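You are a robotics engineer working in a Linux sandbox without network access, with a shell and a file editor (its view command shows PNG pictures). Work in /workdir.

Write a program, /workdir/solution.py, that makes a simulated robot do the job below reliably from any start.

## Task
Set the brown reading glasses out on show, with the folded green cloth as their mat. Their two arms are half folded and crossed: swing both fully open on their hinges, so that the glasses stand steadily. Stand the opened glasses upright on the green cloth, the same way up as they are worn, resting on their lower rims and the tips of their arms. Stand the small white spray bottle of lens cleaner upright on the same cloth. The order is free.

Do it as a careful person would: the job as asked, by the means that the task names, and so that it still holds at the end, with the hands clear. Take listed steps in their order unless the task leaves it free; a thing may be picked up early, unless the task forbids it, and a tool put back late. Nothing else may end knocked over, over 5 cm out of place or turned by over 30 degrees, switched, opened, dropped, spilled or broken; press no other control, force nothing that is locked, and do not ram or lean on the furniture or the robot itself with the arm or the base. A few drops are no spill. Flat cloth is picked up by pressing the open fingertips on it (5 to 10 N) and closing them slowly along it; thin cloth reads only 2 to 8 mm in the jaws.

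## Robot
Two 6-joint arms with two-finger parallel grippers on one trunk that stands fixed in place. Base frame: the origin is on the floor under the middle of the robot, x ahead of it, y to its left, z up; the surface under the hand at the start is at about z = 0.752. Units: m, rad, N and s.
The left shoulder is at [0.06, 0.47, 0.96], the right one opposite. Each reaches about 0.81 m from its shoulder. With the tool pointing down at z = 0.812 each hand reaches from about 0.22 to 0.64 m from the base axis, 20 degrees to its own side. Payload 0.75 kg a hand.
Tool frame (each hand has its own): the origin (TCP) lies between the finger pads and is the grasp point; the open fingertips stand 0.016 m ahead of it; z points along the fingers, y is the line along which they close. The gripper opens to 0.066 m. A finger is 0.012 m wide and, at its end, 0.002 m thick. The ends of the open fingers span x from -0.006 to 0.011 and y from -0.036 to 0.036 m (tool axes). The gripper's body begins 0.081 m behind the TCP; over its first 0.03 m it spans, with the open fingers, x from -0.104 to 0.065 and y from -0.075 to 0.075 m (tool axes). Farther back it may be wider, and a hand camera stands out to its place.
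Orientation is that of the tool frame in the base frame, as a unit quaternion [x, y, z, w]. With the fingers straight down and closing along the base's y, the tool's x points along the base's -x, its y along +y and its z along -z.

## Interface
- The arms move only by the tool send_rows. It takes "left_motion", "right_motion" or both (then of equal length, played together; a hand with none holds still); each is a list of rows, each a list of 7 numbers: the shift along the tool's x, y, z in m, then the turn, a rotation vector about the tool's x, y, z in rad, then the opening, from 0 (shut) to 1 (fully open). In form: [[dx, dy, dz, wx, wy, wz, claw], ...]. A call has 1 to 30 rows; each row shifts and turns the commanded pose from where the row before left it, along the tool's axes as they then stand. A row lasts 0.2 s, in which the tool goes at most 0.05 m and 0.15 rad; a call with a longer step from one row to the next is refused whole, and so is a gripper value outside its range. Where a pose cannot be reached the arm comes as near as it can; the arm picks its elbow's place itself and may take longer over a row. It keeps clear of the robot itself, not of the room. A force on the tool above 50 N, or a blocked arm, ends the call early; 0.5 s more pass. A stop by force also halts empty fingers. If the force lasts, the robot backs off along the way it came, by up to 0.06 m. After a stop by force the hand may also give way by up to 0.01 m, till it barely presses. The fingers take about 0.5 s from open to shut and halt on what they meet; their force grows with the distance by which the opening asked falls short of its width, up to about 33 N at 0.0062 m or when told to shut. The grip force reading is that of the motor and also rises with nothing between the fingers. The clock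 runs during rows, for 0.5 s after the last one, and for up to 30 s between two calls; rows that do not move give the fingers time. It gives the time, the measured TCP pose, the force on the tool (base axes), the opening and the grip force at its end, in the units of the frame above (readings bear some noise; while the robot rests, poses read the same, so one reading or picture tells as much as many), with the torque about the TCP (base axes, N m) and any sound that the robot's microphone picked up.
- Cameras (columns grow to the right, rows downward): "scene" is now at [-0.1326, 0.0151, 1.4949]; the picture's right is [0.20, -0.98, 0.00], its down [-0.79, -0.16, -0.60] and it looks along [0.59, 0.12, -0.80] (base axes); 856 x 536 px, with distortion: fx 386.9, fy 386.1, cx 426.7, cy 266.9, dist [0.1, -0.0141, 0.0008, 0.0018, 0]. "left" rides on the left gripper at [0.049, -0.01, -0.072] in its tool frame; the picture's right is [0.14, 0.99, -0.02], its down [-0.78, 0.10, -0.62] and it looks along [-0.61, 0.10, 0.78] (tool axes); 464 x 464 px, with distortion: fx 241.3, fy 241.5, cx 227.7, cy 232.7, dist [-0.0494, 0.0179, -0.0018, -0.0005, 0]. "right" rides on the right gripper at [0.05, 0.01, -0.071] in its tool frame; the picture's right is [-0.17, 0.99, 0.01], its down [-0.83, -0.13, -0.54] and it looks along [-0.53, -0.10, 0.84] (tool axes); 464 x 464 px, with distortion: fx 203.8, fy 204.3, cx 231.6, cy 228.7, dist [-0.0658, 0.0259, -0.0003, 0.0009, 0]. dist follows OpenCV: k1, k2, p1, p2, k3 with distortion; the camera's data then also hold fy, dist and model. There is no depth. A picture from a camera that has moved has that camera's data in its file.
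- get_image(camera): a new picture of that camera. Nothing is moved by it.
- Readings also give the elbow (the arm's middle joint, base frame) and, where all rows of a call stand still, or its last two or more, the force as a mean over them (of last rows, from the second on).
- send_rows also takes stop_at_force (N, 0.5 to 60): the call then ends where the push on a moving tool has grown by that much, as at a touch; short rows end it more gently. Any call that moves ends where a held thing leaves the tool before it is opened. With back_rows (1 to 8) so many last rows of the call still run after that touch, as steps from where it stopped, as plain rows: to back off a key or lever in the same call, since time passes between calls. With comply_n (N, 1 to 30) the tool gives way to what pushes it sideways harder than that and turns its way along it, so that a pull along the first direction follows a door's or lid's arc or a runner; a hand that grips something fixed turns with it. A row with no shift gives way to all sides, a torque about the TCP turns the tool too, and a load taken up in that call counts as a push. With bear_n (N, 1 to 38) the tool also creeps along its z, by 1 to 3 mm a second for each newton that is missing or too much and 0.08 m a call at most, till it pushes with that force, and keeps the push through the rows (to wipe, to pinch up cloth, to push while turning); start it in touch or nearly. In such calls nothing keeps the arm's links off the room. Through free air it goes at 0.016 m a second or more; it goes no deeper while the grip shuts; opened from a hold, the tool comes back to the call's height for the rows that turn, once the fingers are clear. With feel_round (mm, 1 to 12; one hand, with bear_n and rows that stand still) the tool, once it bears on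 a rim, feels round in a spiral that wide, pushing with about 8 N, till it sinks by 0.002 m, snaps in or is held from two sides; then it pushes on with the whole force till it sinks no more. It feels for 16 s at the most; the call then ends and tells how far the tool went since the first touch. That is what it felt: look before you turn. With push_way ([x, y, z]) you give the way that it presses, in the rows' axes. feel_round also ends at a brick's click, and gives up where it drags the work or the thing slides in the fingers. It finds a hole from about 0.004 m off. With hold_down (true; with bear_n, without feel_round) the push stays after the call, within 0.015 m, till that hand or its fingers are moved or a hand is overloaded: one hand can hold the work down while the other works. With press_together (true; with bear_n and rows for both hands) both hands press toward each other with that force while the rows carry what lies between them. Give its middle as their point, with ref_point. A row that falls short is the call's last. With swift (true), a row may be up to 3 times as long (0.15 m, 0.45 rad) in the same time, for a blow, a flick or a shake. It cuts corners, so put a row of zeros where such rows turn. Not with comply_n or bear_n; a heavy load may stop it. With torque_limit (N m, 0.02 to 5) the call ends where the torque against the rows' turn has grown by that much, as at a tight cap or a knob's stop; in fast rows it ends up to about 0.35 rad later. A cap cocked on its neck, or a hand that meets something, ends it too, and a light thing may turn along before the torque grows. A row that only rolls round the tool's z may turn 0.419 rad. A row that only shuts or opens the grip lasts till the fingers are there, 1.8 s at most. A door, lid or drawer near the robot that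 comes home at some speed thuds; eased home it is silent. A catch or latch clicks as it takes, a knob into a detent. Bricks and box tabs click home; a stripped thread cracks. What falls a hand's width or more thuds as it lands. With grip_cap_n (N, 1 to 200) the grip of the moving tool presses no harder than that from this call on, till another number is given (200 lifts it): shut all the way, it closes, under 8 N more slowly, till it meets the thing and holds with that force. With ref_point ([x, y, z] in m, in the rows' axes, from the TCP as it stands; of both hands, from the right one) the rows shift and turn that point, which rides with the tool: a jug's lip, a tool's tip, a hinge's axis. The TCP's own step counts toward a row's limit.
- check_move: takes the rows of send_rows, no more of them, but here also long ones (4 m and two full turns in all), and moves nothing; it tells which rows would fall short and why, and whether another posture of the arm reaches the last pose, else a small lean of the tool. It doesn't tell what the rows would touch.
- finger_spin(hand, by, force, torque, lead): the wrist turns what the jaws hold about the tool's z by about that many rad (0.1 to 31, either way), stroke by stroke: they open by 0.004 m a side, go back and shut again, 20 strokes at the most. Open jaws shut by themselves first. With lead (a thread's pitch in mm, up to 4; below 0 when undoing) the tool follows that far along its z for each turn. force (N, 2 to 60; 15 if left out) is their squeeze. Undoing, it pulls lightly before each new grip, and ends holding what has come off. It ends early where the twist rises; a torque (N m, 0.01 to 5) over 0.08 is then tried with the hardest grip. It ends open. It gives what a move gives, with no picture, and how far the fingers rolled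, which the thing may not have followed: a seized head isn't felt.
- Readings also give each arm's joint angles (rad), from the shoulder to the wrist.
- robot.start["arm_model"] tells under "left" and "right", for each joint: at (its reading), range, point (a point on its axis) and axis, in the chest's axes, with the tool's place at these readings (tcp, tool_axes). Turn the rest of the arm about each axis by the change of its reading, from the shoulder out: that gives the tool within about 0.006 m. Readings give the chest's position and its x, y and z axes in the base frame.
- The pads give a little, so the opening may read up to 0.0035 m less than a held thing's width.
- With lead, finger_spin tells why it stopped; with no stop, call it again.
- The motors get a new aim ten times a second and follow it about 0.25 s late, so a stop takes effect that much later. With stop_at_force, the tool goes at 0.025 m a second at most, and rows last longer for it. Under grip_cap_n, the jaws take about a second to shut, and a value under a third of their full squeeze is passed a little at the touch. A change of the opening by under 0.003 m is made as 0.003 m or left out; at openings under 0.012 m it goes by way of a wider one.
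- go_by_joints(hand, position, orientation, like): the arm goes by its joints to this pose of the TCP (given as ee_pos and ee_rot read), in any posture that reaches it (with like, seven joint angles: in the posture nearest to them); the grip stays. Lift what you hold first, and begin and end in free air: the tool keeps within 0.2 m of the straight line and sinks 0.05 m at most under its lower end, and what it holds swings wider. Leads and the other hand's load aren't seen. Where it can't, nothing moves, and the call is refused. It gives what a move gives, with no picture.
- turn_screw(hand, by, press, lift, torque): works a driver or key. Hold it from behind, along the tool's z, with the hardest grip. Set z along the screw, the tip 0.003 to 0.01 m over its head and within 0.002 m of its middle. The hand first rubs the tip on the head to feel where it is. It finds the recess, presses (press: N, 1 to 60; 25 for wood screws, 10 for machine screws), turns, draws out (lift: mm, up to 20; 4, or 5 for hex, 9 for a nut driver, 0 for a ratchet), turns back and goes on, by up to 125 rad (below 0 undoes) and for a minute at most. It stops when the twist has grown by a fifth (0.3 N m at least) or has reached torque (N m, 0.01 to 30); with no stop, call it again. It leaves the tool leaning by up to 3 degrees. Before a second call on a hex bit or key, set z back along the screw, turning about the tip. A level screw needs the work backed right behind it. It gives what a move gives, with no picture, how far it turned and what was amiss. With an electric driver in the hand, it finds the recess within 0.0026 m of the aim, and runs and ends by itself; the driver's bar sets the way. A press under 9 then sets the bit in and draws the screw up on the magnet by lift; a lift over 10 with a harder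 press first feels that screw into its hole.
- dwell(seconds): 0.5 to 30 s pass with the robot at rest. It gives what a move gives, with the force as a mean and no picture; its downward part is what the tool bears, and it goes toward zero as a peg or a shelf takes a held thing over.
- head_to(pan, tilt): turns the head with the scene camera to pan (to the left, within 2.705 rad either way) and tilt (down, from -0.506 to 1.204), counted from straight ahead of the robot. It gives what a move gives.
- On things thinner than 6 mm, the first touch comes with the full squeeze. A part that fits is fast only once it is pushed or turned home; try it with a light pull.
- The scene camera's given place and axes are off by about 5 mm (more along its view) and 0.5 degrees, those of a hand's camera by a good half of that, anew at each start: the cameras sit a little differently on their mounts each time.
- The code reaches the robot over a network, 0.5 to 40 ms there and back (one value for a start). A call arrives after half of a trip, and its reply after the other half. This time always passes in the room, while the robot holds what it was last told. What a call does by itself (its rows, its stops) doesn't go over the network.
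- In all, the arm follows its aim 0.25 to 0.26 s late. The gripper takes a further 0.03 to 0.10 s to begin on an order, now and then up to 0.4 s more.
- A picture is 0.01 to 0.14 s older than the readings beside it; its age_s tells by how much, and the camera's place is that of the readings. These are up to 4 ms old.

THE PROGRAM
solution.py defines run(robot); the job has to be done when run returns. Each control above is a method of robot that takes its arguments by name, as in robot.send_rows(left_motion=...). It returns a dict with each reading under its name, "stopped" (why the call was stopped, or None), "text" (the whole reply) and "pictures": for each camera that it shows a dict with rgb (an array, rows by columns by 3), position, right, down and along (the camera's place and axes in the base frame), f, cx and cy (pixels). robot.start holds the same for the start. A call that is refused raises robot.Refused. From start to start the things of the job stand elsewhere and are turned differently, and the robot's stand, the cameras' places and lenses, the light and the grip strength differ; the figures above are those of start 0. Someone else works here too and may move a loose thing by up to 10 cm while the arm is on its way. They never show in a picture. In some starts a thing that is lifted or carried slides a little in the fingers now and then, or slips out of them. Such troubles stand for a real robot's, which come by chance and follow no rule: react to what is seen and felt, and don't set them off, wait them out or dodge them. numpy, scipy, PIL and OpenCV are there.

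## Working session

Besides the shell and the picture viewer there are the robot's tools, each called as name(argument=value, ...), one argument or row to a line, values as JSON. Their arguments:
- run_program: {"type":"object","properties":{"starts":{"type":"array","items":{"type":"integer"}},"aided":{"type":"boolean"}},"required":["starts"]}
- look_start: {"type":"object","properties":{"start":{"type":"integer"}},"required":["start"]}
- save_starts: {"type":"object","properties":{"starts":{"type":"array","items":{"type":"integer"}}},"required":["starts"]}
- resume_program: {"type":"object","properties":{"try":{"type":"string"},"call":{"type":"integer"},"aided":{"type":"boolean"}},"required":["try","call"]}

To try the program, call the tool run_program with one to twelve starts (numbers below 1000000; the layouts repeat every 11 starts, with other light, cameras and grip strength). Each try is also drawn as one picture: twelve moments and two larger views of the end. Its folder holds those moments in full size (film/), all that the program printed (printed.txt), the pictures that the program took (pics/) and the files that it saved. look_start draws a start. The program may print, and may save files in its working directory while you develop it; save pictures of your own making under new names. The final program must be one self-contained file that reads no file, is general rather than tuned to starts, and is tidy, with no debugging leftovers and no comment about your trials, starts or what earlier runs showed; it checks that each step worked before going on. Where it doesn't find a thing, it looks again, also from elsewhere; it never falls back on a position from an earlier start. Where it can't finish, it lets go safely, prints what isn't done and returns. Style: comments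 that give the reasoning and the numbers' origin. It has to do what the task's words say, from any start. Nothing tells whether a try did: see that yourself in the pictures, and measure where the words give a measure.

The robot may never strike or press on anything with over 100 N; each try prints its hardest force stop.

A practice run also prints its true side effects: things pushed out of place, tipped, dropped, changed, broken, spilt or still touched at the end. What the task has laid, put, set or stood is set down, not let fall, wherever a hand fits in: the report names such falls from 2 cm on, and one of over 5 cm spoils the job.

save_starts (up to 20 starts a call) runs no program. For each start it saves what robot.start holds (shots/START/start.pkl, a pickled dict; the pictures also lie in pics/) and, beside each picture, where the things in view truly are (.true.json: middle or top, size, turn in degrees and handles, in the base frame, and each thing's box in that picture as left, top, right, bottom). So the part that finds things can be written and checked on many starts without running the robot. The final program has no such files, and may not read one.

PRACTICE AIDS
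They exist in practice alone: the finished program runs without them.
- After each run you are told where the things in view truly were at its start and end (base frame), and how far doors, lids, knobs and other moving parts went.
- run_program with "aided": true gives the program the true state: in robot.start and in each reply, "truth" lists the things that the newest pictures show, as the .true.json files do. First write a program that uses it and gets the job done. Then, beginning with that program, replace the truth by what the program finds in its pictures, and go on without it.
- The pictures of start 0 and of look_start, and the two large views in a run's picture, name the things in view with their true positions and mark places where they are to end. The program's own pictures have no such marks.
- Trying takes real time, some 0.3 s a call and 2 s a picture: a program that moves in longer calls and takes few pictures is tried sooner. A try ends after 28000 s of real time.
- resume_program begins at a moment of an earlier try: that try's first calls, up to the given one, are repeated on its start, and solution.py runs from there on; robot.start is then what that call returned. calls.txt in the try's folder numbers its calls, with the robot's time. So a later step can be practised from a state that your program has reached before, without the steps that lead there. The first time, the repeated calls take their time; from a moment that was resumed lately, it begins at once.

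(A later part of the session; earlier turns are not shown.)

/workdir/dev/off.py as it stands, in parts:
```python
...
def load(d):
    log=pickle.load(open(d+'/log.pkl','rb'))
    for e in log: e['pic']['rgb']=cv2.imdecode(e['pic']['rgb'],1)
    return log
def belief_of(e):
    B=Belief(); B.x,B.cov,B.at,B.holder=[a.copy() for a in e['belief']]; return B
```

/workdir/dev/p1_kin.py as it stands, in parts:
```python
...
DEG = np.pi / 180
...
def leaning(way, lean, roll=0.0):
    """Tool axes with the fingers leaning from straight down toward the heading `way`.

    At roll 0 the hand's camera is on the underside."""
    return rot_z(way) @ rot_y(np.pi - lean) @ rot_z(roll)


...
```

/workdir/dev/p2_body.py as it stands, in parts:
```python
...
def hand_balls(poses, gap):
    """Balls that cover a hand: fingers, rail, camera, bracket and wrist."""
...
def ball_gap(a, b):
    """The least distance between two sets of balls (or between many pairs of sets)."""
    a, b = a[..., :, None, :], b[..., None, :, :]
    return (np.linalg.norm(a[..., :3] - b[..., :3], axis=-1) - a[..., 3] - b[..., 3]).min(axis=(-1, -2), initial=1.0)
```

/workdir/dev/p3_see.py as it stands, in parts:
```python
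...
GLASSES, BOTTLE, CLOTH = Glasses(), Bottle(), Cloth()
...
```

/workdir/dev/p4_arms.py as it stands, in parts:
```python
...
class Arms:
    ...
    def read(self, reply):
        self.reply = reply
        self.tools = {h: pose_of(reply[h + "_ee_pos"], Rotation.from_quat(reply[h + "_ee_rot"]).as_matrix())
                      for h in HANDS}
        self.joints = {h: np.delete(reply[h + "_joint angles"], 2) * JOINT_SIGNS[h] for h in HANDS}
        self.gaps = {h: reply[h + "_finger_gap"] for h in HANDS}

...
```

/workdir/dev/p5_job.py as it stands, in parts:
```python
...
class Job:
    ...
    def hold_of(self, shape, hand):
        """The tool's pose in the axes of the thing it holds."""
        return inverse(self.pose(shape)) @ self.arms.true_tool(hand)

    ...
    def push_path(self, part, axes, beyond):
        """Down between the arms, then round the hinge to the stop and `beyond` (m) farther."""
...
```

```bash
cd /workdir && cat dev/p4_arms.py dev/p5_job.py
```

```text
# ---------------------------------------------------------------- moving

class Setback(Exception):
    """A step did not work out; the job looks at how things stand and goes on from there."""


# Friction leaves each joint short of its command by about this much (from the readings).
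DEAD_BAND = np.array([0.003, 0.0125, 0.007, 0.003, 0.005, 0.003])


class Arms:
    """Moves the hands to true poses, making up for the believed offsets and for friction."""

    def __init__(self, robot):
        self.robot = robot
        self.read(robot.start)
        self.belief = Belief(self.joints)
        self.lead = {hand: np.zeros(6) for hand in HANDS}  # command less reading, by joint
        self.opening = {hand: FULL_GAP for hand in HANDS}

    def read(self, reply):
        self.reply = reply
        self.tools = {h: pose_of(reply[h + "_ee_pos"], Rotation.from_quat(reply[h + "_ee_rot"]).as_matrix())
                      for h in HANDS}
        self.joints = {h: np.delete(reply[h + "_joint angles"], 2) * JOINT_SIGNS[h] for h in HANDS}
        self.gaps = {h: reply[h + "_finger_gap"] for h in HANDS}

    def true_joints(self, hand):
        return self.belief.true_joints(hand, self.joints[hand])

    def true_tool(self, hand):
        return self.belief.correction(hand, self.joints[hand]) @ self.tools[hand]

    def room(self, hand, poses):
        """The joints' room at true poses; below 0 they can't be taken."""
        return joint_room(joints_for(hand, poses) - self.belief[hand][:6])

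    def picture(self, camera):
        picture = self.robot.get_image(camera=camera)["pictures"][camera]
        view = View(camera, picture, self.joints, self.tools, self.gaps)
        self.belief.begin(view)
        return view

    def send(self, hand, rows, **options):
        for first in range(0, len(rows), 30):
            try:
                self.read(self.robot.send_rows(**{hand + "_motion": rows[first:first + 30]}, **options))
            except self.robot.Refused as refusal:
                raise Setback(f"a move was refused: {refusal}") from refusal
            if self.reply["stopped"]:
                self.lead[hand] = np.zeros(6)
                raise Setback(f"the {hand} hand was stopped: {self.reply['stopped']}")

    def play(self, hand, path, opening=None):
        """Go through these true joint angles, each joint's command leading it by its dead band."""
        if opening is not None:
            self.opening[hand] = opening
        resting, lead = joints_for(hand, self.tools[hand]), self.lead[hand]
        command, rows = tool_at(hand, resting + lead), []
        for true in path:
            q = 2 * true - self.belief.true_joints(hand, true)
            moves = abs(q - resting) > 0.002
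            lead, resting = np.where(moves, DEAD_BAND * np.sign(q - resting), lead), np.where(moves, q, resting)
            for pose in line(command, tool_at(hand, resting + lead), 0.048, 0.145):
                step = inverse(command) @ pose
                rows.append([*step[:3, 3].tolist(), *vector_of(step[:3, :3]).tolist(), self.opening[hand] / FULL_GAP])
                command = pose
        self.lead[hand] = lead
        self.send(hand, rows)
        miss = inverse(self.tools[hand]) @ command
        if np.linalg.norm(miss[:3, 3]) > 0.04 or np.linalg.norm(vector_of(miss[:3, :3])) > 0.2:
            raise Setback(f"the {hand} hand fell short of its aim")

    def follow(self, hand, poses, opening=None):
        self.play(hand, joints_for(hand, poses), opening)

    def straight(self, hand, pose, step=0.015, opening=None, within=None):
        """Go straight to a pose; with `within`, correct until the fingers are that near to it."""
        self.follow(hand, line(self.true_tool(hand), pose, step), opening)
        for _ in range(3 if within else 0):
            if np.linalg.norm((self.true_tool(hand) - pose)[:3, 3]) > within:
                self.follow(hand, [pose, pose])

    def grip(self, hand, openings, **options):
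        """Take the fingers through these openings, one to a row."""
        self.opening[hand] = float(openings[-1])
        self.send(hand, [[0.0] * 6 + [float(gap) / FULL_GAP] for gap in openings], **options)


# ---------------------------------------------------------------- the job

# Out of the scene camera's way: high, near the own shoulder, fingers down.
PARKED = {"left": np.array([-0.25, -0.35, 1.75, 0, 1.55, 0]), "right": np.array([0.25, -0.35, 1.75, 0, 1.55, 0])}
CAMERA_IN_TOOL = np.array([0.05, 0.0, -0.072])
CLEAR_SIGHT = unit([-0.24, 0, 1])  # from the camera, midway between the picture's edge and the fingertips
CARRY_HEIGHT = 0.035  # of a thing's foot over the desk: over the cloth with room for the arms' errors
OPEN_ENOUGH = 2.5 * DEG


def in_order(costs):
    """Indices of the finite costs, the least first."""
    costs = np.asarray(costs)
    return [i for i in np.argsort(costs) if np.isfinite(costs[i])]


def penalty(room, wanted, least=0.0):
    """0 where there is the wanted room, rising to 1 at the least that will do, infinite below that."""
    return np.where(room < least, np.inf, np.clip((wanted - room) / (wanted - least), 0, None) ** 2)


class Job:
    def __init__(self, robot):
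        self.robot = robot
        self.arms = Arms(robot)
        self.belief = self.arms.belief
        self.far = 0.5  # how far ahead the things stood; beyond them the desk is crowded

    # ------------------------------------------------------------ keeping clear

    @property
    def desk(self):
        return self.belief["desk"][0]

    def pose(self, shape):
        return self.belief.pose(shape.name, self.arms)

    def thing_balls(self, *shapes):
        return np.vstack([np.zeros((0, 4))] + [moved_balls(self.pose(s), s.balls(self.belief[s.name]))
                                               for s in shapes if s.name in self.belief])

    def furniture_gap(self, balls):
        """Clearance of an arm's balls from the desk, the robot's plate, and what stands behind the things."""
        x, _, z, radius = np.moveaxis(balls, -1, 0)

        def to_corner(dx, dz):
            return np.hypot(np.maximum(dx, 0), np.maximum(dz, 0)) + np.minimum(np.maximum(dx, dz), 0) - radius

        plate = to_corner(x - PLATFORM_EDGE, z - PLATFORM_TOP)
        # Behind the things, cases and gadgets stand up to 0.09 high, and a shelf overhangs from 0.22 up.
        clutter = to_corner(self.far + 0.1 - x, z - self.desk - 0.09)
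        shelf = to_corner(self.far + 0.06 - x, self.desk + 0.22 - z)
        desk = (z - radius - self.desk - 0.005)[..., FINGER_BALLS:]
        return np.concatenate([plate, clutter, shelf, desk], axis=-1).min(axis=-1)

    def clearance(self, hand, poses, gap, avoid=(GLASSES, BOTTLE), other_arm=True):
        balls, obstacles = arm_balls(hand, poses, gap), self.thing_balls(*avoid)
        if other_arm:
            other = OTHER[hand]
            obstacles = np.vstack([obstacles, arm_balls(other, self.arms.true_tool(other), self.arms.gaps[other])])
        return np.minimum(self.furniture_gap(balls), ball_gap(balls, obstacles))

    def travel(self, hand, pose, opening=None):
        """Swing an empty hand to a pose by its joints, arching as high as it takes to stay clear."""
        start, end = self.arms.true_joints(hand), joints_for(hand, pose)
        gap = max(self.arms.gaps[hand], opening or 0)
        ways = []
        for arch, aside in itertools.product((0, 0.12, 0.25, 0.45), (0, 0.3)):
            detour = np.array([-aside * JOINT_SIGNS[hand][0], -arch, 0, 0, 0, 0])
            corners = [start, start + detour, end + detour, end]
            path = np.vstack([np.linspace(a, b, int(np.linalg.norm((b - a) * [1.8, 1.8, 1.3, 1, 1, 1]) / 0.13) + 2)[1:]
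                              for a, b in zip(corners, corners[1:])])
            gaps = self.clearance(hand, [tool_at(hand, q) for q in path], gap)
            ways.append((np.square(np.clip(0.045 - gaps, 0, None) / 0.02).max() + 0.5 * (arch + aside), path))
        self.arms.play(hand, min(ways, key=lambda way: way[0])[1], opening)

    def park(self, *hands):
        for hand in hands:
            if abs(self.arms.true_joints(hand) - PARKED[hand]).max() > 0.15:
                self.travel(hand, tool_at(hand, PARKED[hand]))

    # ------------------------------------------------------------ looking

    def search(self, shape, view, around=None, radius=0.0):
        """Look for a thing standing anywhere on the desk, or within a radius of a point."""
        eye = self.belief.eye(view)
        step = SEARCH_STEP * (0.4 if shape is BOTTLE else 1)  # the bottle is narrow
        places = np.mgrid[0.2:0.85:step, -0.8:0.8:step, 0:1].reshape(3, -1).T + UP * self.desk
        like, sizes, sigma = np.r_[np.zeros(6), shape.EXTRA], shape.SIZES, np.array(shape.EXTRA_SIGMA) / 2
        if around is not None:
            places = places[np.linalg.norm(places[:, :2] - around[:2], axis=1) < radius]
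        if shape.name in self.belief:
            like[7:] = self.belief[shape.name][7:]
        tilt = 0.01 if view.camera == "scene" else 0.06
        distance = np.linalg.norm(places.mean(axis=0) - eye[:3, 3])
        return Matcher(shape, view, eye, distance).search(places, like, sizes, shape.YAWS,
                                                          np.r_[0.008, 0.008, 0.001, 0.1, tilt, tilt, sigma])

    def rest(self, shape, height=0.0, give=0.0007, tilt=0.5 * DEG):
        """Tell the filter that a thing stands level at this height over the desk mat."""
        index, desk = self.belief.at[shape.name], self.belief.at["desk"]
        self.belief.learn_zero(lambda x: np.r_[x[index[2]] - x[desk] - height, x[index[4:6]]], [give, tilt, tilt])

    def adopt(self, shape, view, fit):
        """Believe a thing to stand where a search has found it."""
        belief, name = self.belief, shape.name
        if name not in belief:
            belief.reset(name, np.r_[fit.state[:6], shape.EXTRA], np.r_[np.ones(6), shape.EXTRA_SIGMA])
            # Desk and things are scaled together, the things by some percent more.
            belief.learn_zero(lambda x: x[belief.at[name][6]] / shape.EXTRA[0] - x[belief.at["desk"]] / 0.754,
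                              [0.07 if shape is GLASSES else 0.03])
        belief.reset(name, fit.state[:6], [0.1, 0.1, 0.1, 0.3, 0.3, 0.3], slice(6))
        self.rest(shape, *((-0.0017, 0.0007) if shape is CLOTH else (0.0, 0.001)))
        belief.accept(shape, view, fit)

    def survey(self):
        self.park(*HANDS)
        self.arms.read(self.robot.head_to(pan=0.0, tilt=0.87))
        view = self.arms.picture("scene")
        for shape in (CLOTH, GLASSES, BOTTLE):
            fits = self.search(shape, view)
            self.adopt(shape, view, fits[0])

    def viewpoint(self, hand, target, distance, prefer=None):
        """The hand's pose, and its cost, for a look at a point; `prefer` is a pose to be near."""
        way = heading(target - SHOULDER[hand])
        grid = np.array(list(itertools.product((-0.8, -0.4, 0, 0.4, 0.8), (0.1, 0.3, 0.5, 0.7, 0.9),
                                               np.arange(-2.5, 2.6, 0.5), (1, 1.25, 1.6))))
        poses = np.array([pose_of(target, leaning(way + turn, lean, roll))
                          @ pose_of(-CAMERA_IN_TOOL - CLEAR_SIGHT * distance * farther) for turn, lean, roll, farther in grid])
        prefer = self.arms.true_tool(hand) if prefer is None else prefer
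        steepness = -(poses[:, :3, :3] @ CLEAR_SIGHT)[:, 2]
        costs = (penalty(self.arms.room(hand, poses), 0.15) + 2 * penalty(self.clearance(hand, poses, FULL_GAP), 0.06, 0.025)
                 + 3 * (grid[:, 3] - 1) + 4 * abs(steepness - 0.8)
                 + 0.3 * abs(joints_for(hand, poses) - joints_for(hand, prefer)).sum(axis=1))
        return poses[costs.argmin()], costs.min()

    def see(self, shape, view):
        """Fit a thing where it is expected, and learn from it if it is there."""
        fit = self.belief.match(shape, view)
        good = fit.share_seen() > 0.25 and fit.support() > 0.45 and fit.surprise < 5 and fit.likeness > 0.4
        if good:
            self.belief.accept(shape, view, fit)
        return fit if good else None

    def look(self, hand, shape, distance=0.23, prefer=None):
        target = self.pose(shape)[:3, 3] + UP * (0.05 if shape is BOTTLE else 0.015)
        pose, cost = self.viewpoint(hand, target, distance, prefer)
        if not np.isfinite(cost):
            raise Setback(f"the {hand} hand has no view of the {shape.name}")
        self.travel(hand, pose, FULL_GAP)
        view = self.arms.picture(hand)
        if not self.see(shape, view):
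            raise Setback(f"the {shape.name}: not where expected")
        return view

    def nearer_hand(self, shape):
        return "left" if self.pose(shape)[1, 3] > 0 else "right"

    # ------------------------------------------------------------ carrying

    def hold_of(self, shape, hand):
        """The tool's pose in the axes of the thing it holds."""
        return inverse(self.pose(shape)) @ self.arms.true_tool(hand)

    def load_cost(self, shape, hand, hold, poses):
        """What speaks against holding a thing at these poses."""
        poses = np.asarray(poses)
        others = [s for s in (GLASSES, BOTTLE) if s is not shape]
        balls = moved_balls(poses, shape.balls(self.belief[shape.name]))
        return (penalty(self.arms.room(hand, poses @ hold), 0.12)
                + penalty(self.clearance(hand, poses @ hold, 0.04, others, other_arm=False), 0.03, 0.004)
                + penalty(ball_gap(balls, self.thing_balls(*others)), 0.03, 0.008))

    def route(self, shape, hand, hold, start, end):
        """Poses of a carried thing from start to end, round whatever is in the way; None if there is no way."""
        shift = (end - start)[:3, 3]
        turn = wrap(heading(end[:3, 0]) - heading(start[:3, 0]))
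        best, least = None, np.inf
        for spin, bow, timing in itertools.product((turn, turn - 2 * np.pi * np.sign(turn)),
                                                   (0, 0.05, -0.05, 0.11, -0.11), (0, 1, -1)):
            cost = 0.2 * abs(spin) + 2 * abs(bow) + 0.05 * abs(timing)
            if cost < least:
                tip = vector_of(rot_z(-spin) @ end[:3, :3] @ start[:3, :3].T)
                count = int(max((np.linalg.norm(shift) + 2 * abs(bow)) / 0.02, abs(spin) / 0.09, np.linalg.norm(tip) / 0.09)) + 2
                poses = [pose_of(start[:3, 3] + shift * t + unit(np.cross(UP, shift)) * bow * 4 * t * (1 - t),
                                 rot_z(spin * (t + timing * t * (1 - t))) @ rot_of(tip * t) @ start[:3, :3])
                         for t in np.linspace(0, 1, count)[1:]]
                cost += self.load_cost(shape, hand, hold, poses).max()
                if cost < least:
                    best, least = np.array(poses), cost
        return best

    def carry(self, shape, hand, goals):
        """Carry the held thing to the first of these poses that it can get to; its index."""
        hold = self.hold_of(shape, hand)
        for index, goal in enumerate(goals):
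            route = self.route(shape, hand, hold, self.pose(shape), goal)
            if route is not None:
                self.arms.follow(hand, route @ hold)
                return index
        return None

    def grasps(self, shape):
        """Ways to hold a thing, as tool poses in its axes, and their costs."""
        size = self.belief[shape.name][6]
        if shape is GLASSES:
            # Across the bridge. Leaning within the lenses' plane is harmless; leaning out of it tips the glasses.
            grid = np.array(list(itertools.product(np.arange(-50, 51, 10) * DEG, np.arange(-24, 25, 6) * DEG, (0, np.pi))))
            holds = [pose_of(GLASSES.BRIDGE * size, rot_x(across) @ leaning(0, along, roll)) for along, across, roll in grid]
            return np.array(holds), (abs(grid[:, 0]) / (45 * DEG)) ** 3 + (abs(grid[:, 1]) / (10 * DEG)) ** 1.5
        # Round the upper body, above the centre of mass and below the pump.
        grid = np.array(list(itertools.product(np.arange(0, 360, 15) * DEG, np.arange(15, 61, 7.5) * DEG)))
        holds = [pose_of(UP * 0.047 * size, leaning(way, lean)) for way, lean in grid]
        return np.array(holds), ((grid[:, 1] - 30 * DEG) / (25 * DEG)) ** 2

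    def goals(self, shape):
        """Poses at which the thing is to stand on the cloth, and their costs."""
        cloth = self.pose(CLOTH)
        top = pose_of(cloth[:3, 3] + UP * CLOTH.TOP * self.belief["cloth"][6], rot_z(heading(cloth[:3, 0])))
        if shape is GLASSES:
            size = self.belief["glasses"][6]
            return (np.array([top @ pose_of([0, 0.003, 0], rot_z(k * np.pi / 2)) @ pose_of([0, -0.165 * size, 0])
                              for k in range(4)]), np.array([0, 0.5, 1, 1.0]))
        return np.array([top @ pose_of(rot=rot_z(a)) for a in np.arange(0, 360, 15) * DEG]), np.zeros(24)

    def choose_grasp(self, shape, hands=HANDS):
        pose = self.pose(shape)
        holds, costs = self.grasps(shape)
        goals, goal_costs = self.goals(shape)
        choices = []
        for hand in hands:
            others = [s for s in (GLASSES, BOTTLE) if s is not shape]
            poses = pose @ holds
            total = (costs + penalty(np.minimum(self.arms.room(hand, poses), self.arms.room(hand, backed(poses, 0.07))), 0.1)
                     + penalty(self.clearance(hand, poses, 0.045, others, other_arm=False), 0.03, 0.006))
            for i in in_order(total)[:40]:
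                onward = (self.load_cost(shape, hand, holds[i], goals) + goal_costs).min()
                choices.append((total[i] + min(onward, 2.5), hand, holds[i]))
        if not choices:
            raise Setback(f"no hand reaches the {shape.name}")
        return min(choices, key=lambda choice: choice[0])[1:]

    def pick_up(self, shape):
        arms, belief = self.arms, self.belief
        hand, hold = self.choose_grasp(shape)
        self.park(OTHER[hand])
        self.look(hand, shape, prefer=self.pose(shape) @ hold)
        hand, hold = self.choose_grasp(shape, [hand])
        self.travel(hand, backed(self.pose(shape) @ hold, 0.06 if shape is GLASSES else 0.095), FULL_GAP)
        if not self.see(shape, arms.picture(hand)):
            raise Setback(f"the {shape.name}: moved before the grasp")
        opening, width = (0.04, 0.004) if shape is GLASSES else (FULL_GAP, 2 * BOTTLE.RADIUS * belief["bottle"][6])
        arms.straight(hand, backed(self.pose(shape) @ hold, 0.045), opening=opening)
        arms.straight(hand, self.pose(shape) @ hold, 0.012, within=0.0015)
        self.see(shape, arms.picture(hand))
        arms.grip(hand, np.r_[np.linspace(opening, width + 0.006, 4), 0, 0, 0, 0], grip_cap_n=15)
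        belief.hand_over(shape.name, arms, hand)
        belief.loosen(shape.name, [0.003, 0.003, 0.003, 0.05, 0.1, 0.15])
        arms.straight(hand, shifted(arms.true_tool(hand), UP * CARRY_HEIGHT), 0.01)
        self.see(shape, arms.picture(hand))
        return hand

    def put_down(self, shape, hand, goal):
        arms, belief = self.arms, self.belief
        arms.straight(hand, shifted(goal, UP * 0.012) @ self.hold_of(shape, hand), 0.008, within=0.0015)
        arms.straight(hand, goal @ self.hold_of(shape, hand), 0.004)
        self.see(shape, arms.picture(hand))
        width = arms.gaps[hand]
        belief.hand_over(shape.name, arms, None)
        arms.grip(hand, np.minimum(width + np.array([0.004, 0.008, 0.012, 0.02, 0.03]), FULL_GAP))
        belief.loosen(shape.name, [0.003, 0.003, 0.005, 0.04, 0.05, 0.05])
        self.see(shape, arms.picture(hand))
        arms.straight(hand, backed(arms.true_tool(hand), 0.07 if shape is GLASSES else 0.1))

    # ------------------------------------------------------------ opening the glasses

    def push_poses(self, part, axes, stations):
        """Poses (in the glasses' axes) of shut fingers that stand inside an arm at (length, fold, distance)."""
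        size, side = self.belief["glasses"][6], GLASSES.SIDES[part]
        hinge = GLASSES.HINGE * [side, 1, 1] * size
        # Where the fingers' four outer edges cross the level of the TCP, which is that of the arm.
        corners = np.vstack([c[1::2] for c in finger_corners(0.0)]) @ axes.T
        tips, roots = corners[[0, 1, 4, 5]], corners[[2, 3, 6, 7]]
        section = tips + (roots - tips) * np.clip(tips[:, 2:] / (tips - roots)[:, 2:], 0, 1)
        poses = []
        for length, fold, distance in stations:
            along = np.array([-side * np.sin(fold), np.cos(fold), 0])
            outward = np.array([side * np.cos(fold), np.sin(fold), 0])
            drop = np.interp(length, GLASSES.ARM[:, 0], GLASSES.ARM[:, 2])
            poses.append(pose_of(hinge + (along * length - UP * drop) * size
                                 - outward * ((section @ outward).max() + distance), axes))
        return np.array(poses)

    def push_path(self, part, axes, beyond):
        """Down between the arms, then round the hinge to the stop and `beyond` (m) farther."""
        folds = self.belief["glasses"][7:]
        fold, other = max(folds[part - 1], 0), max(folds[2 - part], 0)
        size = self.belief["glasses"][6]
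        # Enter as far back as leaves 45 mm between the two arms.
        depth = (1 - 0.045 / size) / max(np.tan(fold) + np.tan(other), 1e-3)
        first = min(depth / np.cos(fold) + 0.08, 0.66)
        stations = [(first, fold, 0.008)] + [(first + (0.66 - first) * t, fold * (1 - t), -beyond * t) for t in np.linspace(0, 1, 5)]
        poses = self.push_poses(part, axes, stations + [(0.66, 0, 0.012)])
        return np.concatenate([backed(poses[:1], 0.06), poses, backed(poses[-1:], 0.06)])

    def plan_push(self, part, holder):
        """Where to hold the glasses and how to turn the other hand for a push; best choices first."""
        pusher, hold, now = OTHER[holder], self.hold_of(GLASSES, holder), self.pose(GLASSES)
        grid = np.array(list(itertools.product(np.arange(-180, 1, 15) * DEG, np.array([25, 35, 45]) * DEG, np.arange(0, 360, 30) * DEG)))
        axes = np.array([leaning(*angles) for angles in grid])
        paths = np.array([self.push_path(part, a, 0.003)[[0, 1, 4, 6, 8]] for a in axes])
        balls = hand_balls(paths, 0.0)
        glasses = GLASSES.balls(self.belief["glasses"])
        costs = (2 * penalty(ball_gap(balls, hand_balls(hold, 0.004)).min(axis=1), 0.035, 0.01)
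                 + penalty(ball_gap(balls[:, :, 4:], glasses).min(axis=1), 0.015, 0.003)
                 + (grid[:, 1] / (45 * DEG)) ** 2 + 2 * axes[:, 0, 2] ** 2)
        usable = in_order(costs)[:80]
        stations = np.array([pose_of([x, y, self.desk + CARRY_HEIGHT], rot_z(yaw)) for x in np.arange(0.3, self.far - 0.03, 0.04)
                             for y in np.arange(-0.2, 0.21, 0.05) for yaw in np.arange(0, 360, 15) * DEG] + [now])
        turns = abs(wrap(heading(stations[:, :3, 0].T) - heading(now[:3, 0])))
        station_costs = (self.load_cost(GLASSES, holder, hold, stations) + 0.15 * turns
                         + np.linalg.norm((stations - now)[:, :3, 3], axis=1))
        plans = []
        for s in in_order(station_costs) if usable else []:
            poses = stations[s] @ paths[usable]
            total = station_costs[s] + costs[usable] + penalty(self.arms.room(pusher, poses).min(axis=1), 0.2, 0.05)
            for i in in_order(total)[:2]:
                gap = self.clearance(pusher, poses[i], 0.0, [BOTTLE], other_arm=False).min()
                gap = min(gap, ball_gap(arm_balls(pusher, poses[i], 0.0), arm_balls(holder, stations[s] @ hold, 0.004)).min())
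                plans.append((total[i] + penalty(gap, 0.025, 0.008), stations[s], axes[usable[i]]))
        return [plans[i] for i in in_order([plan[0] for plan in plans])]

    def open_arm(self, part, holder):
        arms, pusher = self.arms, OTHER[holder]
        plans = self.plan_push(part, holder)[:30]
        index = self.carry(GLASSES, holder, [plan[1] for plan in plans])
        if index is None:
            raise Setback("no place where both hands reach the glasses")
        axes = plans[index][2]
        self.look(pusher, GLASSES, prefer=self.pose(GLASSES) @ self.push_path(part, axes, 0)[0])
        for beyond in (0.002, 0.005, 0.009):
            self.travel(pusher, self.pose(GLASSES) @ self.push_path(part, axes, beyond)[0], 0.0)
            self.see(GLASSES, arms.picture(pusher))
            path = self.pose(GLASSES) @ self.push_path(part, axes, beyond)
            arms.straight(pusher, backed(path[1], 0.03), within=0.003)
            arms.straight(pusher, path[1], 0.01)
            self.see(GLASSES, arms.picture(pusher))
            arms.follow(pusher, [p for a, b in zip(path[1:-3], path[2:-2]) for p in line(a, b, 0.006)])
            arms.straight(pusher, path[-3], within=0.0015)
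            self.belief.reset("glasses", 3 * DEG, 10 * DEG, 6 + part)
            self.belief.loosen("glasses", [0.001, 0.001, 0.001, 0.03, 0.03, 0.03])
            self.see(GLASSES, arms.picture(pusher))
            self.see(GLASSES, arms.picture(holder))
            arms.follow(pusher, line(path[-3], path[-2], 0.006) + line(path[-2], path[-1]))
            self.belief.loosen("glasses", [0.001, 0.001, 0.001, 0.03, 0.03, 0.03, 0, 0.05, 0.05])
            self.look(pusher, GLASSES)
            if self.belief["glasses"][6 + part] < OPEN_ENOUGH:
                return
        raise Setback("an arm of the glasses does not open")

    def stand_on_cloth(self, shape, hand):
        goals, costs = self.goals(shape)
        order = in_order(costs + self.load_cost(shape, hand, self.hold_of(shape, hand), goals))
        rise = 0.025 if shape is GLASSES else 0.07
        if shape is BOTTLE:
            self.arms.straight(hand, shifted(self.arms.true_tool(hand), UP * 0.045))
        index = self.carry(shape, hand, shifted(goals[order], UP * rise)) if order else None
        if index is None:
            raise Setback("cloth out of reach")
        view = self.arms.picture(hand)
        self.see(shape, view)
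        self.see(CLOTH, view)
        self.put_down(shape, hand, self.goals(shape)[0][order[index]])
        self.see(CLOTH, self.look(hand, shape, 0.27))

    def run(self):
        self.survey()
        hand = self.nearer_hand(CLOTH)
        self.look(hand, CLOTH, 0.3)
        self.far = (self.pose(GLASSES)[0, 3] + self.pose(BOTTLE)[0, 3]) / 2
        holder = self.pick_up(GLASSES)
        for part in 1 + np.argsort(self.belief["glasses"][7:]):
            self.open_arm(part, holder)
        self.park(OTHER[holder])
        self.stand_on_cloth(GLASSES, holder)
        self.stand_on_cloth(BOTTLE, self.pick_up(BOTTLE))
        self.park(*HANDS)


def run(robot):
    Job(robot).run()
```

```bash
cd /workdir && cat dev/tail.py dev/off.py dev/show.py dev/mont.py; ls runs; ls runs/004_start9; cat runs/004_start9/printed.txt | tail -30
```

```text
# ======== development hooks (not part of the final program)
import pickle as _pk, time as _time, traceback as _tb
def _true_state(T,name):
    if name=='glasses':
        l,r=T['reading glasses left temple'],T['reading glasses right temple']
        a,b=np.array(l['pivot']),np.array(r['pivot']); D=np.linalg.norm(a-b); X=unit(a-b); Z=np.array(l['axis']); Z=unit(Z-X*(Z@X))
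        R=np.c_[X,np.cross(Z,X),Z]@rot_x(1.4*DEG)
        return np.r_[pose_state(pose_of((a+b)/2-R@[0,-.3,.231]*D,R),np.zeros(6)),D,l['now']*DEG,r['now']*DEG]
    if name=='bottle':
        b=T['spray bottle']; return np.r_[b['centre'][:2],b['foot_top_z'][0],0,0,b['tilt']*DEG,max(b['size'])/.083]
    c=T['folded cleaning cloth']; k=np.array(c['corners'])[:,:2]; e1=(k[1]-k[0]+k[2]-k[3])/2; e2=(k[2]-k[1]+k[3]-k[0])/2
    if np.linalg.norm(e1)>np.linalg.norm(e2): e1,e2=e2,e1
    s=(np.linalg.norm(e1)+np.linalg.norm(e2))/(.1486+.167)
    return np.r_[k.mean(0),c['centre'][2]-.01*s,heading(e1),0,0,s]
def _f(v,n=1): return '['+' '.join(f'{a:.{n}f}' for a in np.ravel(v))+']'
def _fs(d,n=0):
    d=np.array(d); return _f(np.r_[d[:3]*1e3,wrap(d[3:6])/DEG,d[6]*(1e3 if len(d)>7 else 100),d[7:]/DEG],n)
class _Spy:
    def __init__(s,r): s.r=r; s.start=r.start; s.Refused=r.Refused; s.last=r.start; s.log=[]; s.truth={}; s.n=0; s.calls=open('moves.txt','w')
    def __getattr__(s,k):
        def call(**kw):
            s.n+=1; rep=getattr(s.r,k)(**kw)
            if k=='get_image':
                s.truth={t['name']:t for t in rep.get('truth') or []}; c=kw['camera']; B=_job.belief
                s.log.append(dict(cam=c,n=s.n,pic=dict(rep['pictures'][c]),truth=s.truth,belief=(B.x.copy(),B.cov.copy(),dict(B.at),dict(B.holder)),read={k:v for k,v in s.last.items() if k not in('pictures','text','truth')}))
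            elif 'left_ee_pos' in rep:
                s.last=rep
                extra=[l for l in rep['text'].split('\n') if not l.startswith(('left_','right_','time_s','chest','head','left joints','right joints'))]
                if extra: print(f'#{s.n} !!',extra)
                for h in HANDS:
                    if h+'_motion' in kw: print(s.n,rep['time_s'],h,len(kw[h+'_motion']),rep[h+'_ee_pos'],rep[h+'_joint angles'],'F',rep[h+'_wrist_force'],'gap',rep[h+'_finger_gap'],rep[h+'_grasp_force'],'other',rep[OTHER[h]+'_finger_gap'],file=s.calls,flush=True)
            return rep
        return call
def _wrap(cls,name,after=None):
    f=getattr(cls,name,None)
    if f is None: return
    def g(self,*a,**k):
        if after is None: print(f"#{_spy.n} t={_spy.last['time_s']:.0f} {name}",*[getattr(x,'name',x) for x in a if isinstance(x,(str,int,np.integer,Shape))])
        r=f(self,*a,**k)
        if after: after(self,a,r)
        return r
    setattr(cls,name,g)
def _acc(B,a,r):
    sh,v=a[0],a[1]; st=np.r_[pose_state(B.pose(sh.name,v),np.zeros(6)),B[sh.name][6:]]; o='      ok '+_fs(st)
    try:
        t=_true_state(_spy.truth,sh.name); d=st-t
        if sh is CLOTH: d[3]=wrap(2*d[3])/2
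        if sh is BOTTLE: d[3]=0
        o+=' err '+_fs(d,1)+(' fold '+_f(t[7:]/DEG) if sh is GLASSES else '')
    except KeyError: pass
    print(o)
def _mat(B,a,f):
    print(f"   #{_spy.n} {a[1].camera[0]}:{a[0].name} sup {f.support():.2f} seen {f.share_seen():.2f} sur {f.surprise:.1f} L{f.likeness:.2f}",_f([f.support(p) for p in np.unique(f.parts)],2),'gaps',_f([a[1].gaps[h]*1e3 for h in HANDS]))
    _spy.log[-1].setdefault('fits',[]).append((a[0].name,f.state,B.eye(a[1])))
_wrap(Belief,'accept',_acc); _wrap(Belief,'match',_mat)
_wrap(Job,'search',lambda s,a,r: print(f'   #{_spy.n} search',a[0].name,a[1].camera,[f'{f.merit():.2f}/{f.support():.2f}@'+_f(f.state[:2],2) for f in r[:3]]))
_wrap(Job,'plan_push',lambda s,a,r: r and print('   plans',len(r),f'{r[0][0]:.2f}',_f(r[0][1][:3,3],2),round(heading(r[0][1][:3,0])/DEG),'z',_f(r[0][2][:,2],2),'x',_f(r[0][2][:,0],2)))
_wrap(Job,'choose_grasp',lambda s,a,r: print('   grasp',r[0],'z',_f(r[1][:3,2],2),'x',_f(r[1][:3,0],2)))
for _n in ('survey','pick_up','open_arm','stand_on_cloth','put_down','locate','recover','set_aside'): _wrap(Job,_n)
def run(robot):
    global _spy,_job
    _spy=_Spy(robot); t=_time.process_time()
    try: _job=Job(_spy); _job.run()
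    except Exception: print(_tb.format_exc()[-900:])
    print('cpu',round(_time.process_time()-t),'desk',round(_job.desk,4),*[_f(_job.belief[h][:6]/DEG) for h in HANDS])
    for e in _spy.log: e['pic']['rgb']=cv2.imencode('.png',e['pic']['rgb'])[1]
    _pk.dump(_spy.log,open('log.pkl','wb'))
import sys,pickle,glob,time,os; sys.path.insert(0,'dev')
from mont import mont
for f in ('p1_kin','p2_body','p3_see','p4_arms','p5_job'):
    if os.path.exists(f'dev/{f}.py'): exec(compile(open(f'dev/{f}.py').read(),f'dev/{f}.py','exec'))
np.set_printoptions(precision=1,suppress=True,linewidth=200)
def mkview(e):
    r=e['read']
    return View(e['cam'],e['pic'],{h:np.delete(r[h+'_joint angles'],2)*JOINT_SIGNS[h] for h in HANDS},{h:pose_of(r[h+'_ee_pos'],Rotation.from_quat(r[h+'_ee_rot']).as_matrix()) for h in HANDS},{h:r[h+'_finger_gap'] for h in HANDS})
def true_state(T,name):
    if name=='glasses':
        l,r=T['reading glasses left temple'],T['reading glasses right temple']
        a,b=np.array(l['pivot']),np.array(r['pivot']); D=(np.linalg.norm(a-b)+T['reading glasses']['size'][0]*.954)/2; X=unit(a-b); Z=np.array(l['axis']); Z=unit(Z-X*(Z@X))
        R=np.c_[X,np.cross(Z,X),Z]@rot_x(1.4*DEG)
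        return np.r_[pose_state(pose_of((a+b)/2-R@[0,-.3,.231]*D,R),np.zeros(6)),D,l['now']*DEG,r['now']*DEG]
    if name=='bottle':
        b=T['spray bottle']; return np.r_[b['centre'][:2],b['foot_top_z'][0],0,0,0,b['size'][2]/.083]
    c=T['folded cleaning cloth']; k=np.array(c['corners'])[:,:2]; e1=(k[1]-k[0]+k[2]-k[3])/2; e2=(k[2]-k[1]+k[3]-k[0])/2
    if np.linalg.norm(e1)>np.linalg.norm(e2): e1,e2=e2,e1
    s=(np.linalg.norm(e1)+np.linalg.norm(e2))/(.1486+.167)
    return np.r_[k.mean(0),c['centre'][2]-.01*s,heading(e1),0,0,s]
def fmt(d): 
    d=np.array(d); d[3:6]=wrap(d[3:6]); return np.r_[d[:3]*1e3,d[3:6]/DEG,d[6]*(1e3 if len(d)>7 else 100),d[7:]/DEG]
def overlay(view,eye,items,crop=None,size=360):
    im=(255*(view.rgb/255.)**.7).astype('uint8'); im[view.clear==0]=im[view.clear==0]//2+np.uint8([0,0,60]); Z=3
    im=cv2.resize(im,None,fx=Z,fy=Z,interpolation=cv2.INTER_CUBIC); allp=[]
    for shape,st,col in items:
        o=shape.outline(apply(inverse(state_pose(st)),eye[:3,3])/st[6]); px=view.pixels(apply(inverse(eye),shape.placed(st[None],o[0],o[2])[0])); allp.append(px)
        rad=max(1,int(np.ptp(px,axis=0).max()/70+.5))
        for u in np.clip(px,-9,2000): cv2.circle(im,tuple(int(a) for a in np.round(u*Z+1)),min(rad,3),col,-1)
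    p=np.clip(np.vstack(allp),0,[view.width,view.height])*Z; c=(p.min(0)+p.max(0))/2; h=max(np.ptp(p,axis=0).max()*.62,40) if crop is None else crop*Z
    return cv2.resize(cv2.getRectSubPix(im,(int(2*h),int(2*h)),tuple(map(float,c))),(size,size),interpolation=cv2.INTER_AREA)
SH={'glasses':GLASSES,'bottle':BOTTLE,'cloth':CLOTH}
def load(d):
    log=pickle.load(open(d+'/log.pkl','rb'))
    for e in log: e['pic']['rgb']=cv2.imdecode(e['pic']['rgb'],1)
    return log
def belief_of(e):
    B=Belief(); B.x,B.cov,B.at,B.holder=[a.copy() for a in e['belief']]; return B
# usage: show.py rundir cols size call numbers...  -> v/a.png (pictures with fitted outlines)
exec(open('dev/off.py').read())
ims=[]; size=int(sys.argv[3])
for e in load(sys.argv[1]):
    if str(e['n']) not in sys.argv[4:]: continue
    v=mkview(e); im=cv2.resize((255*(v.rgb/255.)**.65).astype('uint8'),None,fx=2,fy=2,interpolation=cv2.INTER_CUBIC)
    for name,st,eye in e.get('fits',[]):
        sh=SH[name]; o=sh.outline(apply(inverse(state_pose(st)),eye[:3,3])/st[6])
        for u in np.clip(v.pixels(apply(inverse(eye),sh.placed(st[None],o[0],o[2])[0])),-9,2000): cv2.circle(im,tuple(int(a) for a in np.round(u*2+.5)),2 if e['cam']!='scene' else 1,(255,255,0),-1)
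    if e['cam']=='scene': im=im[180:900,496:1216]
    im=cv2.resize(im,(size,size),interpolation=cv2.INTER_AREA); cv2.putText(im,f"{e['n']}{e['cam'][0]}",(3,14),0,.5,(255,255,255)); ims.append(im)
mont(ims,'v/a.png',int(sys.argv[2]),size)
import sys
from PIL import Image, ImageDraw
def mont(files,out,cols=4,size=464):
    ims=[Image.open(f).convert('RGB') if isinstance(f,str) else Image.fromarray(f) for f in files]
    w=size; h=int(size*ims[0].height/ims[0].width)
    W=Image.new('RGB',(w*cols,h*((len(ims)+cols-1)//cols)))
    for i,(im,f) in enumerate(zip(ims,files)):
        im=im.resize((w,h),Image.LANCZOS)
        if isinstance(f,str): ImageDraw.Draw(im).text((3,3),f.split('/')[-1][:-4],fill=(255,255,0))
        W.paste(im,((i%cols)*w,(i//cols)*h))
    W.save(out)
if __name__=='__main__': mont(sys.argv[4:],sys.argv[1],int(sys.argv[2]),int(sys.argv[3]))
002_start1
003_start20
003_start24
003_start26
003_start27
003_start29
003_start9
004_start9
calls.txt
film
film.png
log.pkl
moves.txt
pics
printed.txt
solution.py
   #4 search bottle scene ['1.00/0.79@[0.47 0.16]', '1.00/0.80@[0.47 0.16]', '0.99/0.80@[0.47 0.16]']
      ok [463 163 749 -167 0 0 101] err [-23.8 9.9 9.1 0.0 0.1 0.2 0.5]
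   #6 l:cloth sup 0.68 seen 1.00 sur 1.8 L1.00 [0.68] gaps [66.0 66.0]
      ok [275 187 744 -153 0 -0 98] err [-10.5 1.0 5.6 -0.2 0.0 -0.3 -1.5]
#6 t=19 pick_up glasses
   grasp left z [0.00 0.10 -0.99] x [-1.00 0.00 -0.00]
   #9 l:glasses sup 0.67 seen 1.00 sur 1.9 L1.00 [0.54 0.73 0.76] gaps [66.0 66.0]
      ok [477 -29 742 -168 0 0 129 34 41] err [-7.5 4.3 1.6 0.1 0.2 -0.1 -3.4 0.3 -0.3] fold [33.8 41.3]
   grasp left z [0.00 0.10 -0.99] x [-1.00 0.00 -0.00]
   #11 l:glasses sup 0.67 seen 0.96 sur 2.2 L1.00 [0.61 0.65 0.74] gaps [66.0 66.0]
      ok [480 -32 742 -169 -0 -0 131 34 41] err [-3.7 2.0 1.7 -0.3 -0.1 -0.4 -2.0 0.7 0.1] fold [33.8 41.3]
   #17 l:glasses sup 0.61 seen 0.84 sur 1.0 L1.00 [0.55 0.50 0.74] gaps [40.0 66.0]
      ok [482 -32 742 -169 -0 -0 131 34 41] err [-2.6 1.8 1.1 -0.3 -0.1 -0.5 -1.8 0.6 0.1] fold [33.8 41.3]
   #20 l:glasses sup 0.63 seen 0.53 sur 4.3 L1.00 [0.48 0.63 0.67] gaps [2.8 66.0]
      ok [482 -36 777 -167 -3 9 130 34 41] err [-2.3 3.7 -1.2 -0.1 -2.7 -0.8 -2.3 0.5 1.3] fold [33.8 40.0]
#20 t=42 open_arm 1 left
Traceback (most recent call last):
  File "solution.py", line 1294, in run
    try: _job=Job(_spy); _job.run()
                         ~~~~~~~~^^
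  File "solution.py", line 1221, in run
    self.open_arm(part, holder)
    ~~~~~~~~~~~~~^^^^^^^^^^^^^^
  File "solution.py", line 1270, in g
    r=f(self,*a,**k)
  File "solution.py", line 1176, in open_arm
    raise Setback("no place where both hands reach the glasses")
<run_path>.Setback: no place where both hands reach the glasses

cpu 8 desk 0.7419 [0.1 0.2 0.1 -0.8 -0.3 0.3] [0.0 0.0 0.0 0.0 0.0 0.0]
```

View /workdir/start0/pics/000_scene.png

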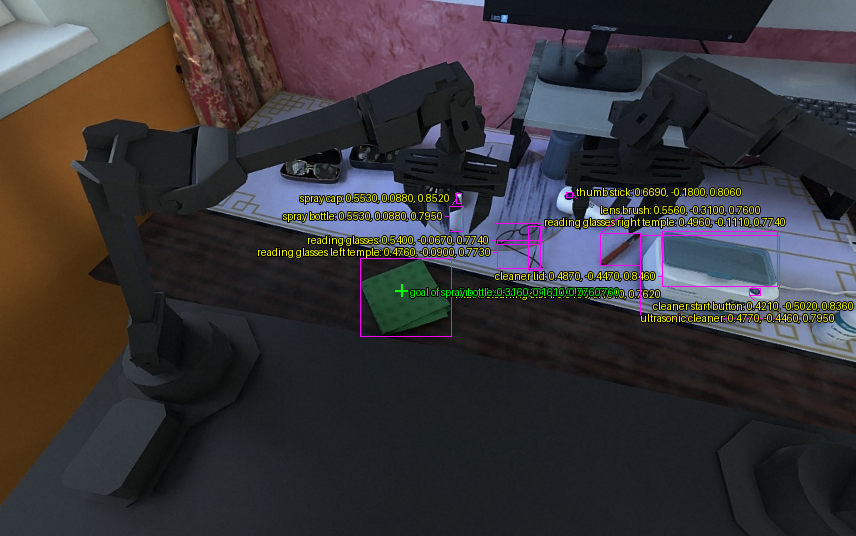

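```bash
cd /workdir && cat >> dev/off.py <<'EOF'
def job_of(e):
    class R: pass
    r=R(); r.start=e['read']; r.Refused=Exception
    J=Job(r); J.belief=J.arms.belief=belief_of(e); return J
EOF
cat > dev/t7.py <<'EOF'
exec(open('dev/off.py').read())
np.set_printoptions(precision=3)
log=load('runs/004_start9'); J=job_of(log[-1]); J.far=0.48
holder='left'; part=1
hold=J.hold_of(GLASSES,holder); print(hold)
grid = np.array(list(itertools.product(np.arange(-180, 1, 15) * DEG, np.array([25, 35, 45,55,65]) * DEG, np.arange(0, 360, 30) * DEG)))
axes = np.array([leaning(*angles) for angles in grid])
paths = np.array([J.push_path(part, a, 0.003)[[0, 1, 4, 6, 8]] for a in axes])
balls = hand_balls(paths, 0.0)
glasses = GLASSES.balls(J.belief["glasses"])
hh=ball_gap(balls, hand_balls(hold, 0.004)); fg=ball_gap(balls[:, :, 4:], glasses)
low=(balls[...,6:,2]-balls[...,6:,3]).min(axis=(1,2))
for lean in (25,35,45,55,65):
    m=np.where(abs(grid[:,1]-lean*DEG)<1e-6)[0]; o=m[np.argsort(-hh[m].min(1))[:4]]
    for i in o: print(grid[i]/DEG,hh[i],fg[i].min(),low[i])
print(paths[0][:,:3,3])
EOF
python3 dev/t7.py
```

```text
[[-1.    -0.006 -0.016 -0.004]
 [-0.008  0.991  0.135 -0.045]
 [ 0.015  0.135 -0.991  0.039]
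 [ 0.     0.     0.     1.   ]]
[-120.   25.  210.] [ 0.001 -0.015  0.002  0.019  0.038] 0.017714356018143602 0.05791887327314044
[-90.  25. 150.] [-0.001 -0.018 -0.001  0.012  0.04 ] 0.016749874044610587 0.05791887327314044
[-75.  25. 330.] [ 0.004 -0.019 -0.011  0.001  0.029] 0.017570364430432892 0.05550912681880287
[-75.  25. 150.] [ 0.004 -0.019 -0.011  0.001  0.029] 0.017570942195846696 0.05791887327314044
[-75.  35. 150.] [ 0.019 -0.006  0.007  0.017  0.05 ] 0.014208577133112476 0.038570298383160284
[-120.   35.  210.] [ 0.017 -0.008  0.015  0.034  0.06 ] 0.01310148045513412 0.0385702983831603
[-60.  35. 150.] [ 0.019 -0.009 -0.004  0.004  0.037] 0.015768924513887287 0.038570298383160284
[-60.  35. 330.] [ 0.019 -0.009 -0.004  0.004  0.037] 0.015780187216106318 0.04199998669291583
[-60.  45. 150.] [0.037 0.008 0.013 0.019 0.057] 0.0112940432945496 0.01778557343471971
[-60.  45. 240.] [0.037 0.003 0.017 0.023 0.054] 0.011971024440678869 0.03043174390867933
[-105.   45.  210.] [0.035 0.002 0.025 0.043 0.077] 0.010102873608497171 0.01778557343471971
[-60.  45. 330.] [0.038 0.002 0.013 0.019 0.057] 0.011298559846527601 0.027254332104538294
[-60.  55. 240.] [0.054 0.019 0.032 0.037 0.074] 0.008562333766139612 0.012882204080660521
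[-60.  55.  60.] [0.054 0.018 0.024 0.021 0.074] 0.008506554696854459 0.012882204080660507
[-45.  55. 150.] [0.051 0.019 0.018 0.019 0.061] 0.010104244598404383 -0.0038037682222012946
[-45.  55. 330.] [0.051 0.016 0.018 0.019 0.061] 0.01005622095288516 0.011720202306676794
[-105.   65.  240.] [0.078 0.037 0.063 0.082 0.108] 0.0031181189520089305 -0.005383735047191453
[-105.   65.   60.] [0.077 0.036 0.062 0.081 0.107] 0.002285189548469101 -0.005383735047191453
[-90.  65. 240.] [0.075 0.035 0.061 0.077 0.104] -0.0023331595423325404 -0.005383735047191453
[-90.  65.  60.] [0.074 0.034 0.061 0.074 0.104] -0.002752598956572364 -0.005383735047191453
[[ 0.025  0.009  0.08 ]
 [-0.     0.009  0.026]
 [ 0.026  0.034  0.026]
 [ 0.055  0.047  0.025]
 [ 0.065  0.047  0.08 ]]
```

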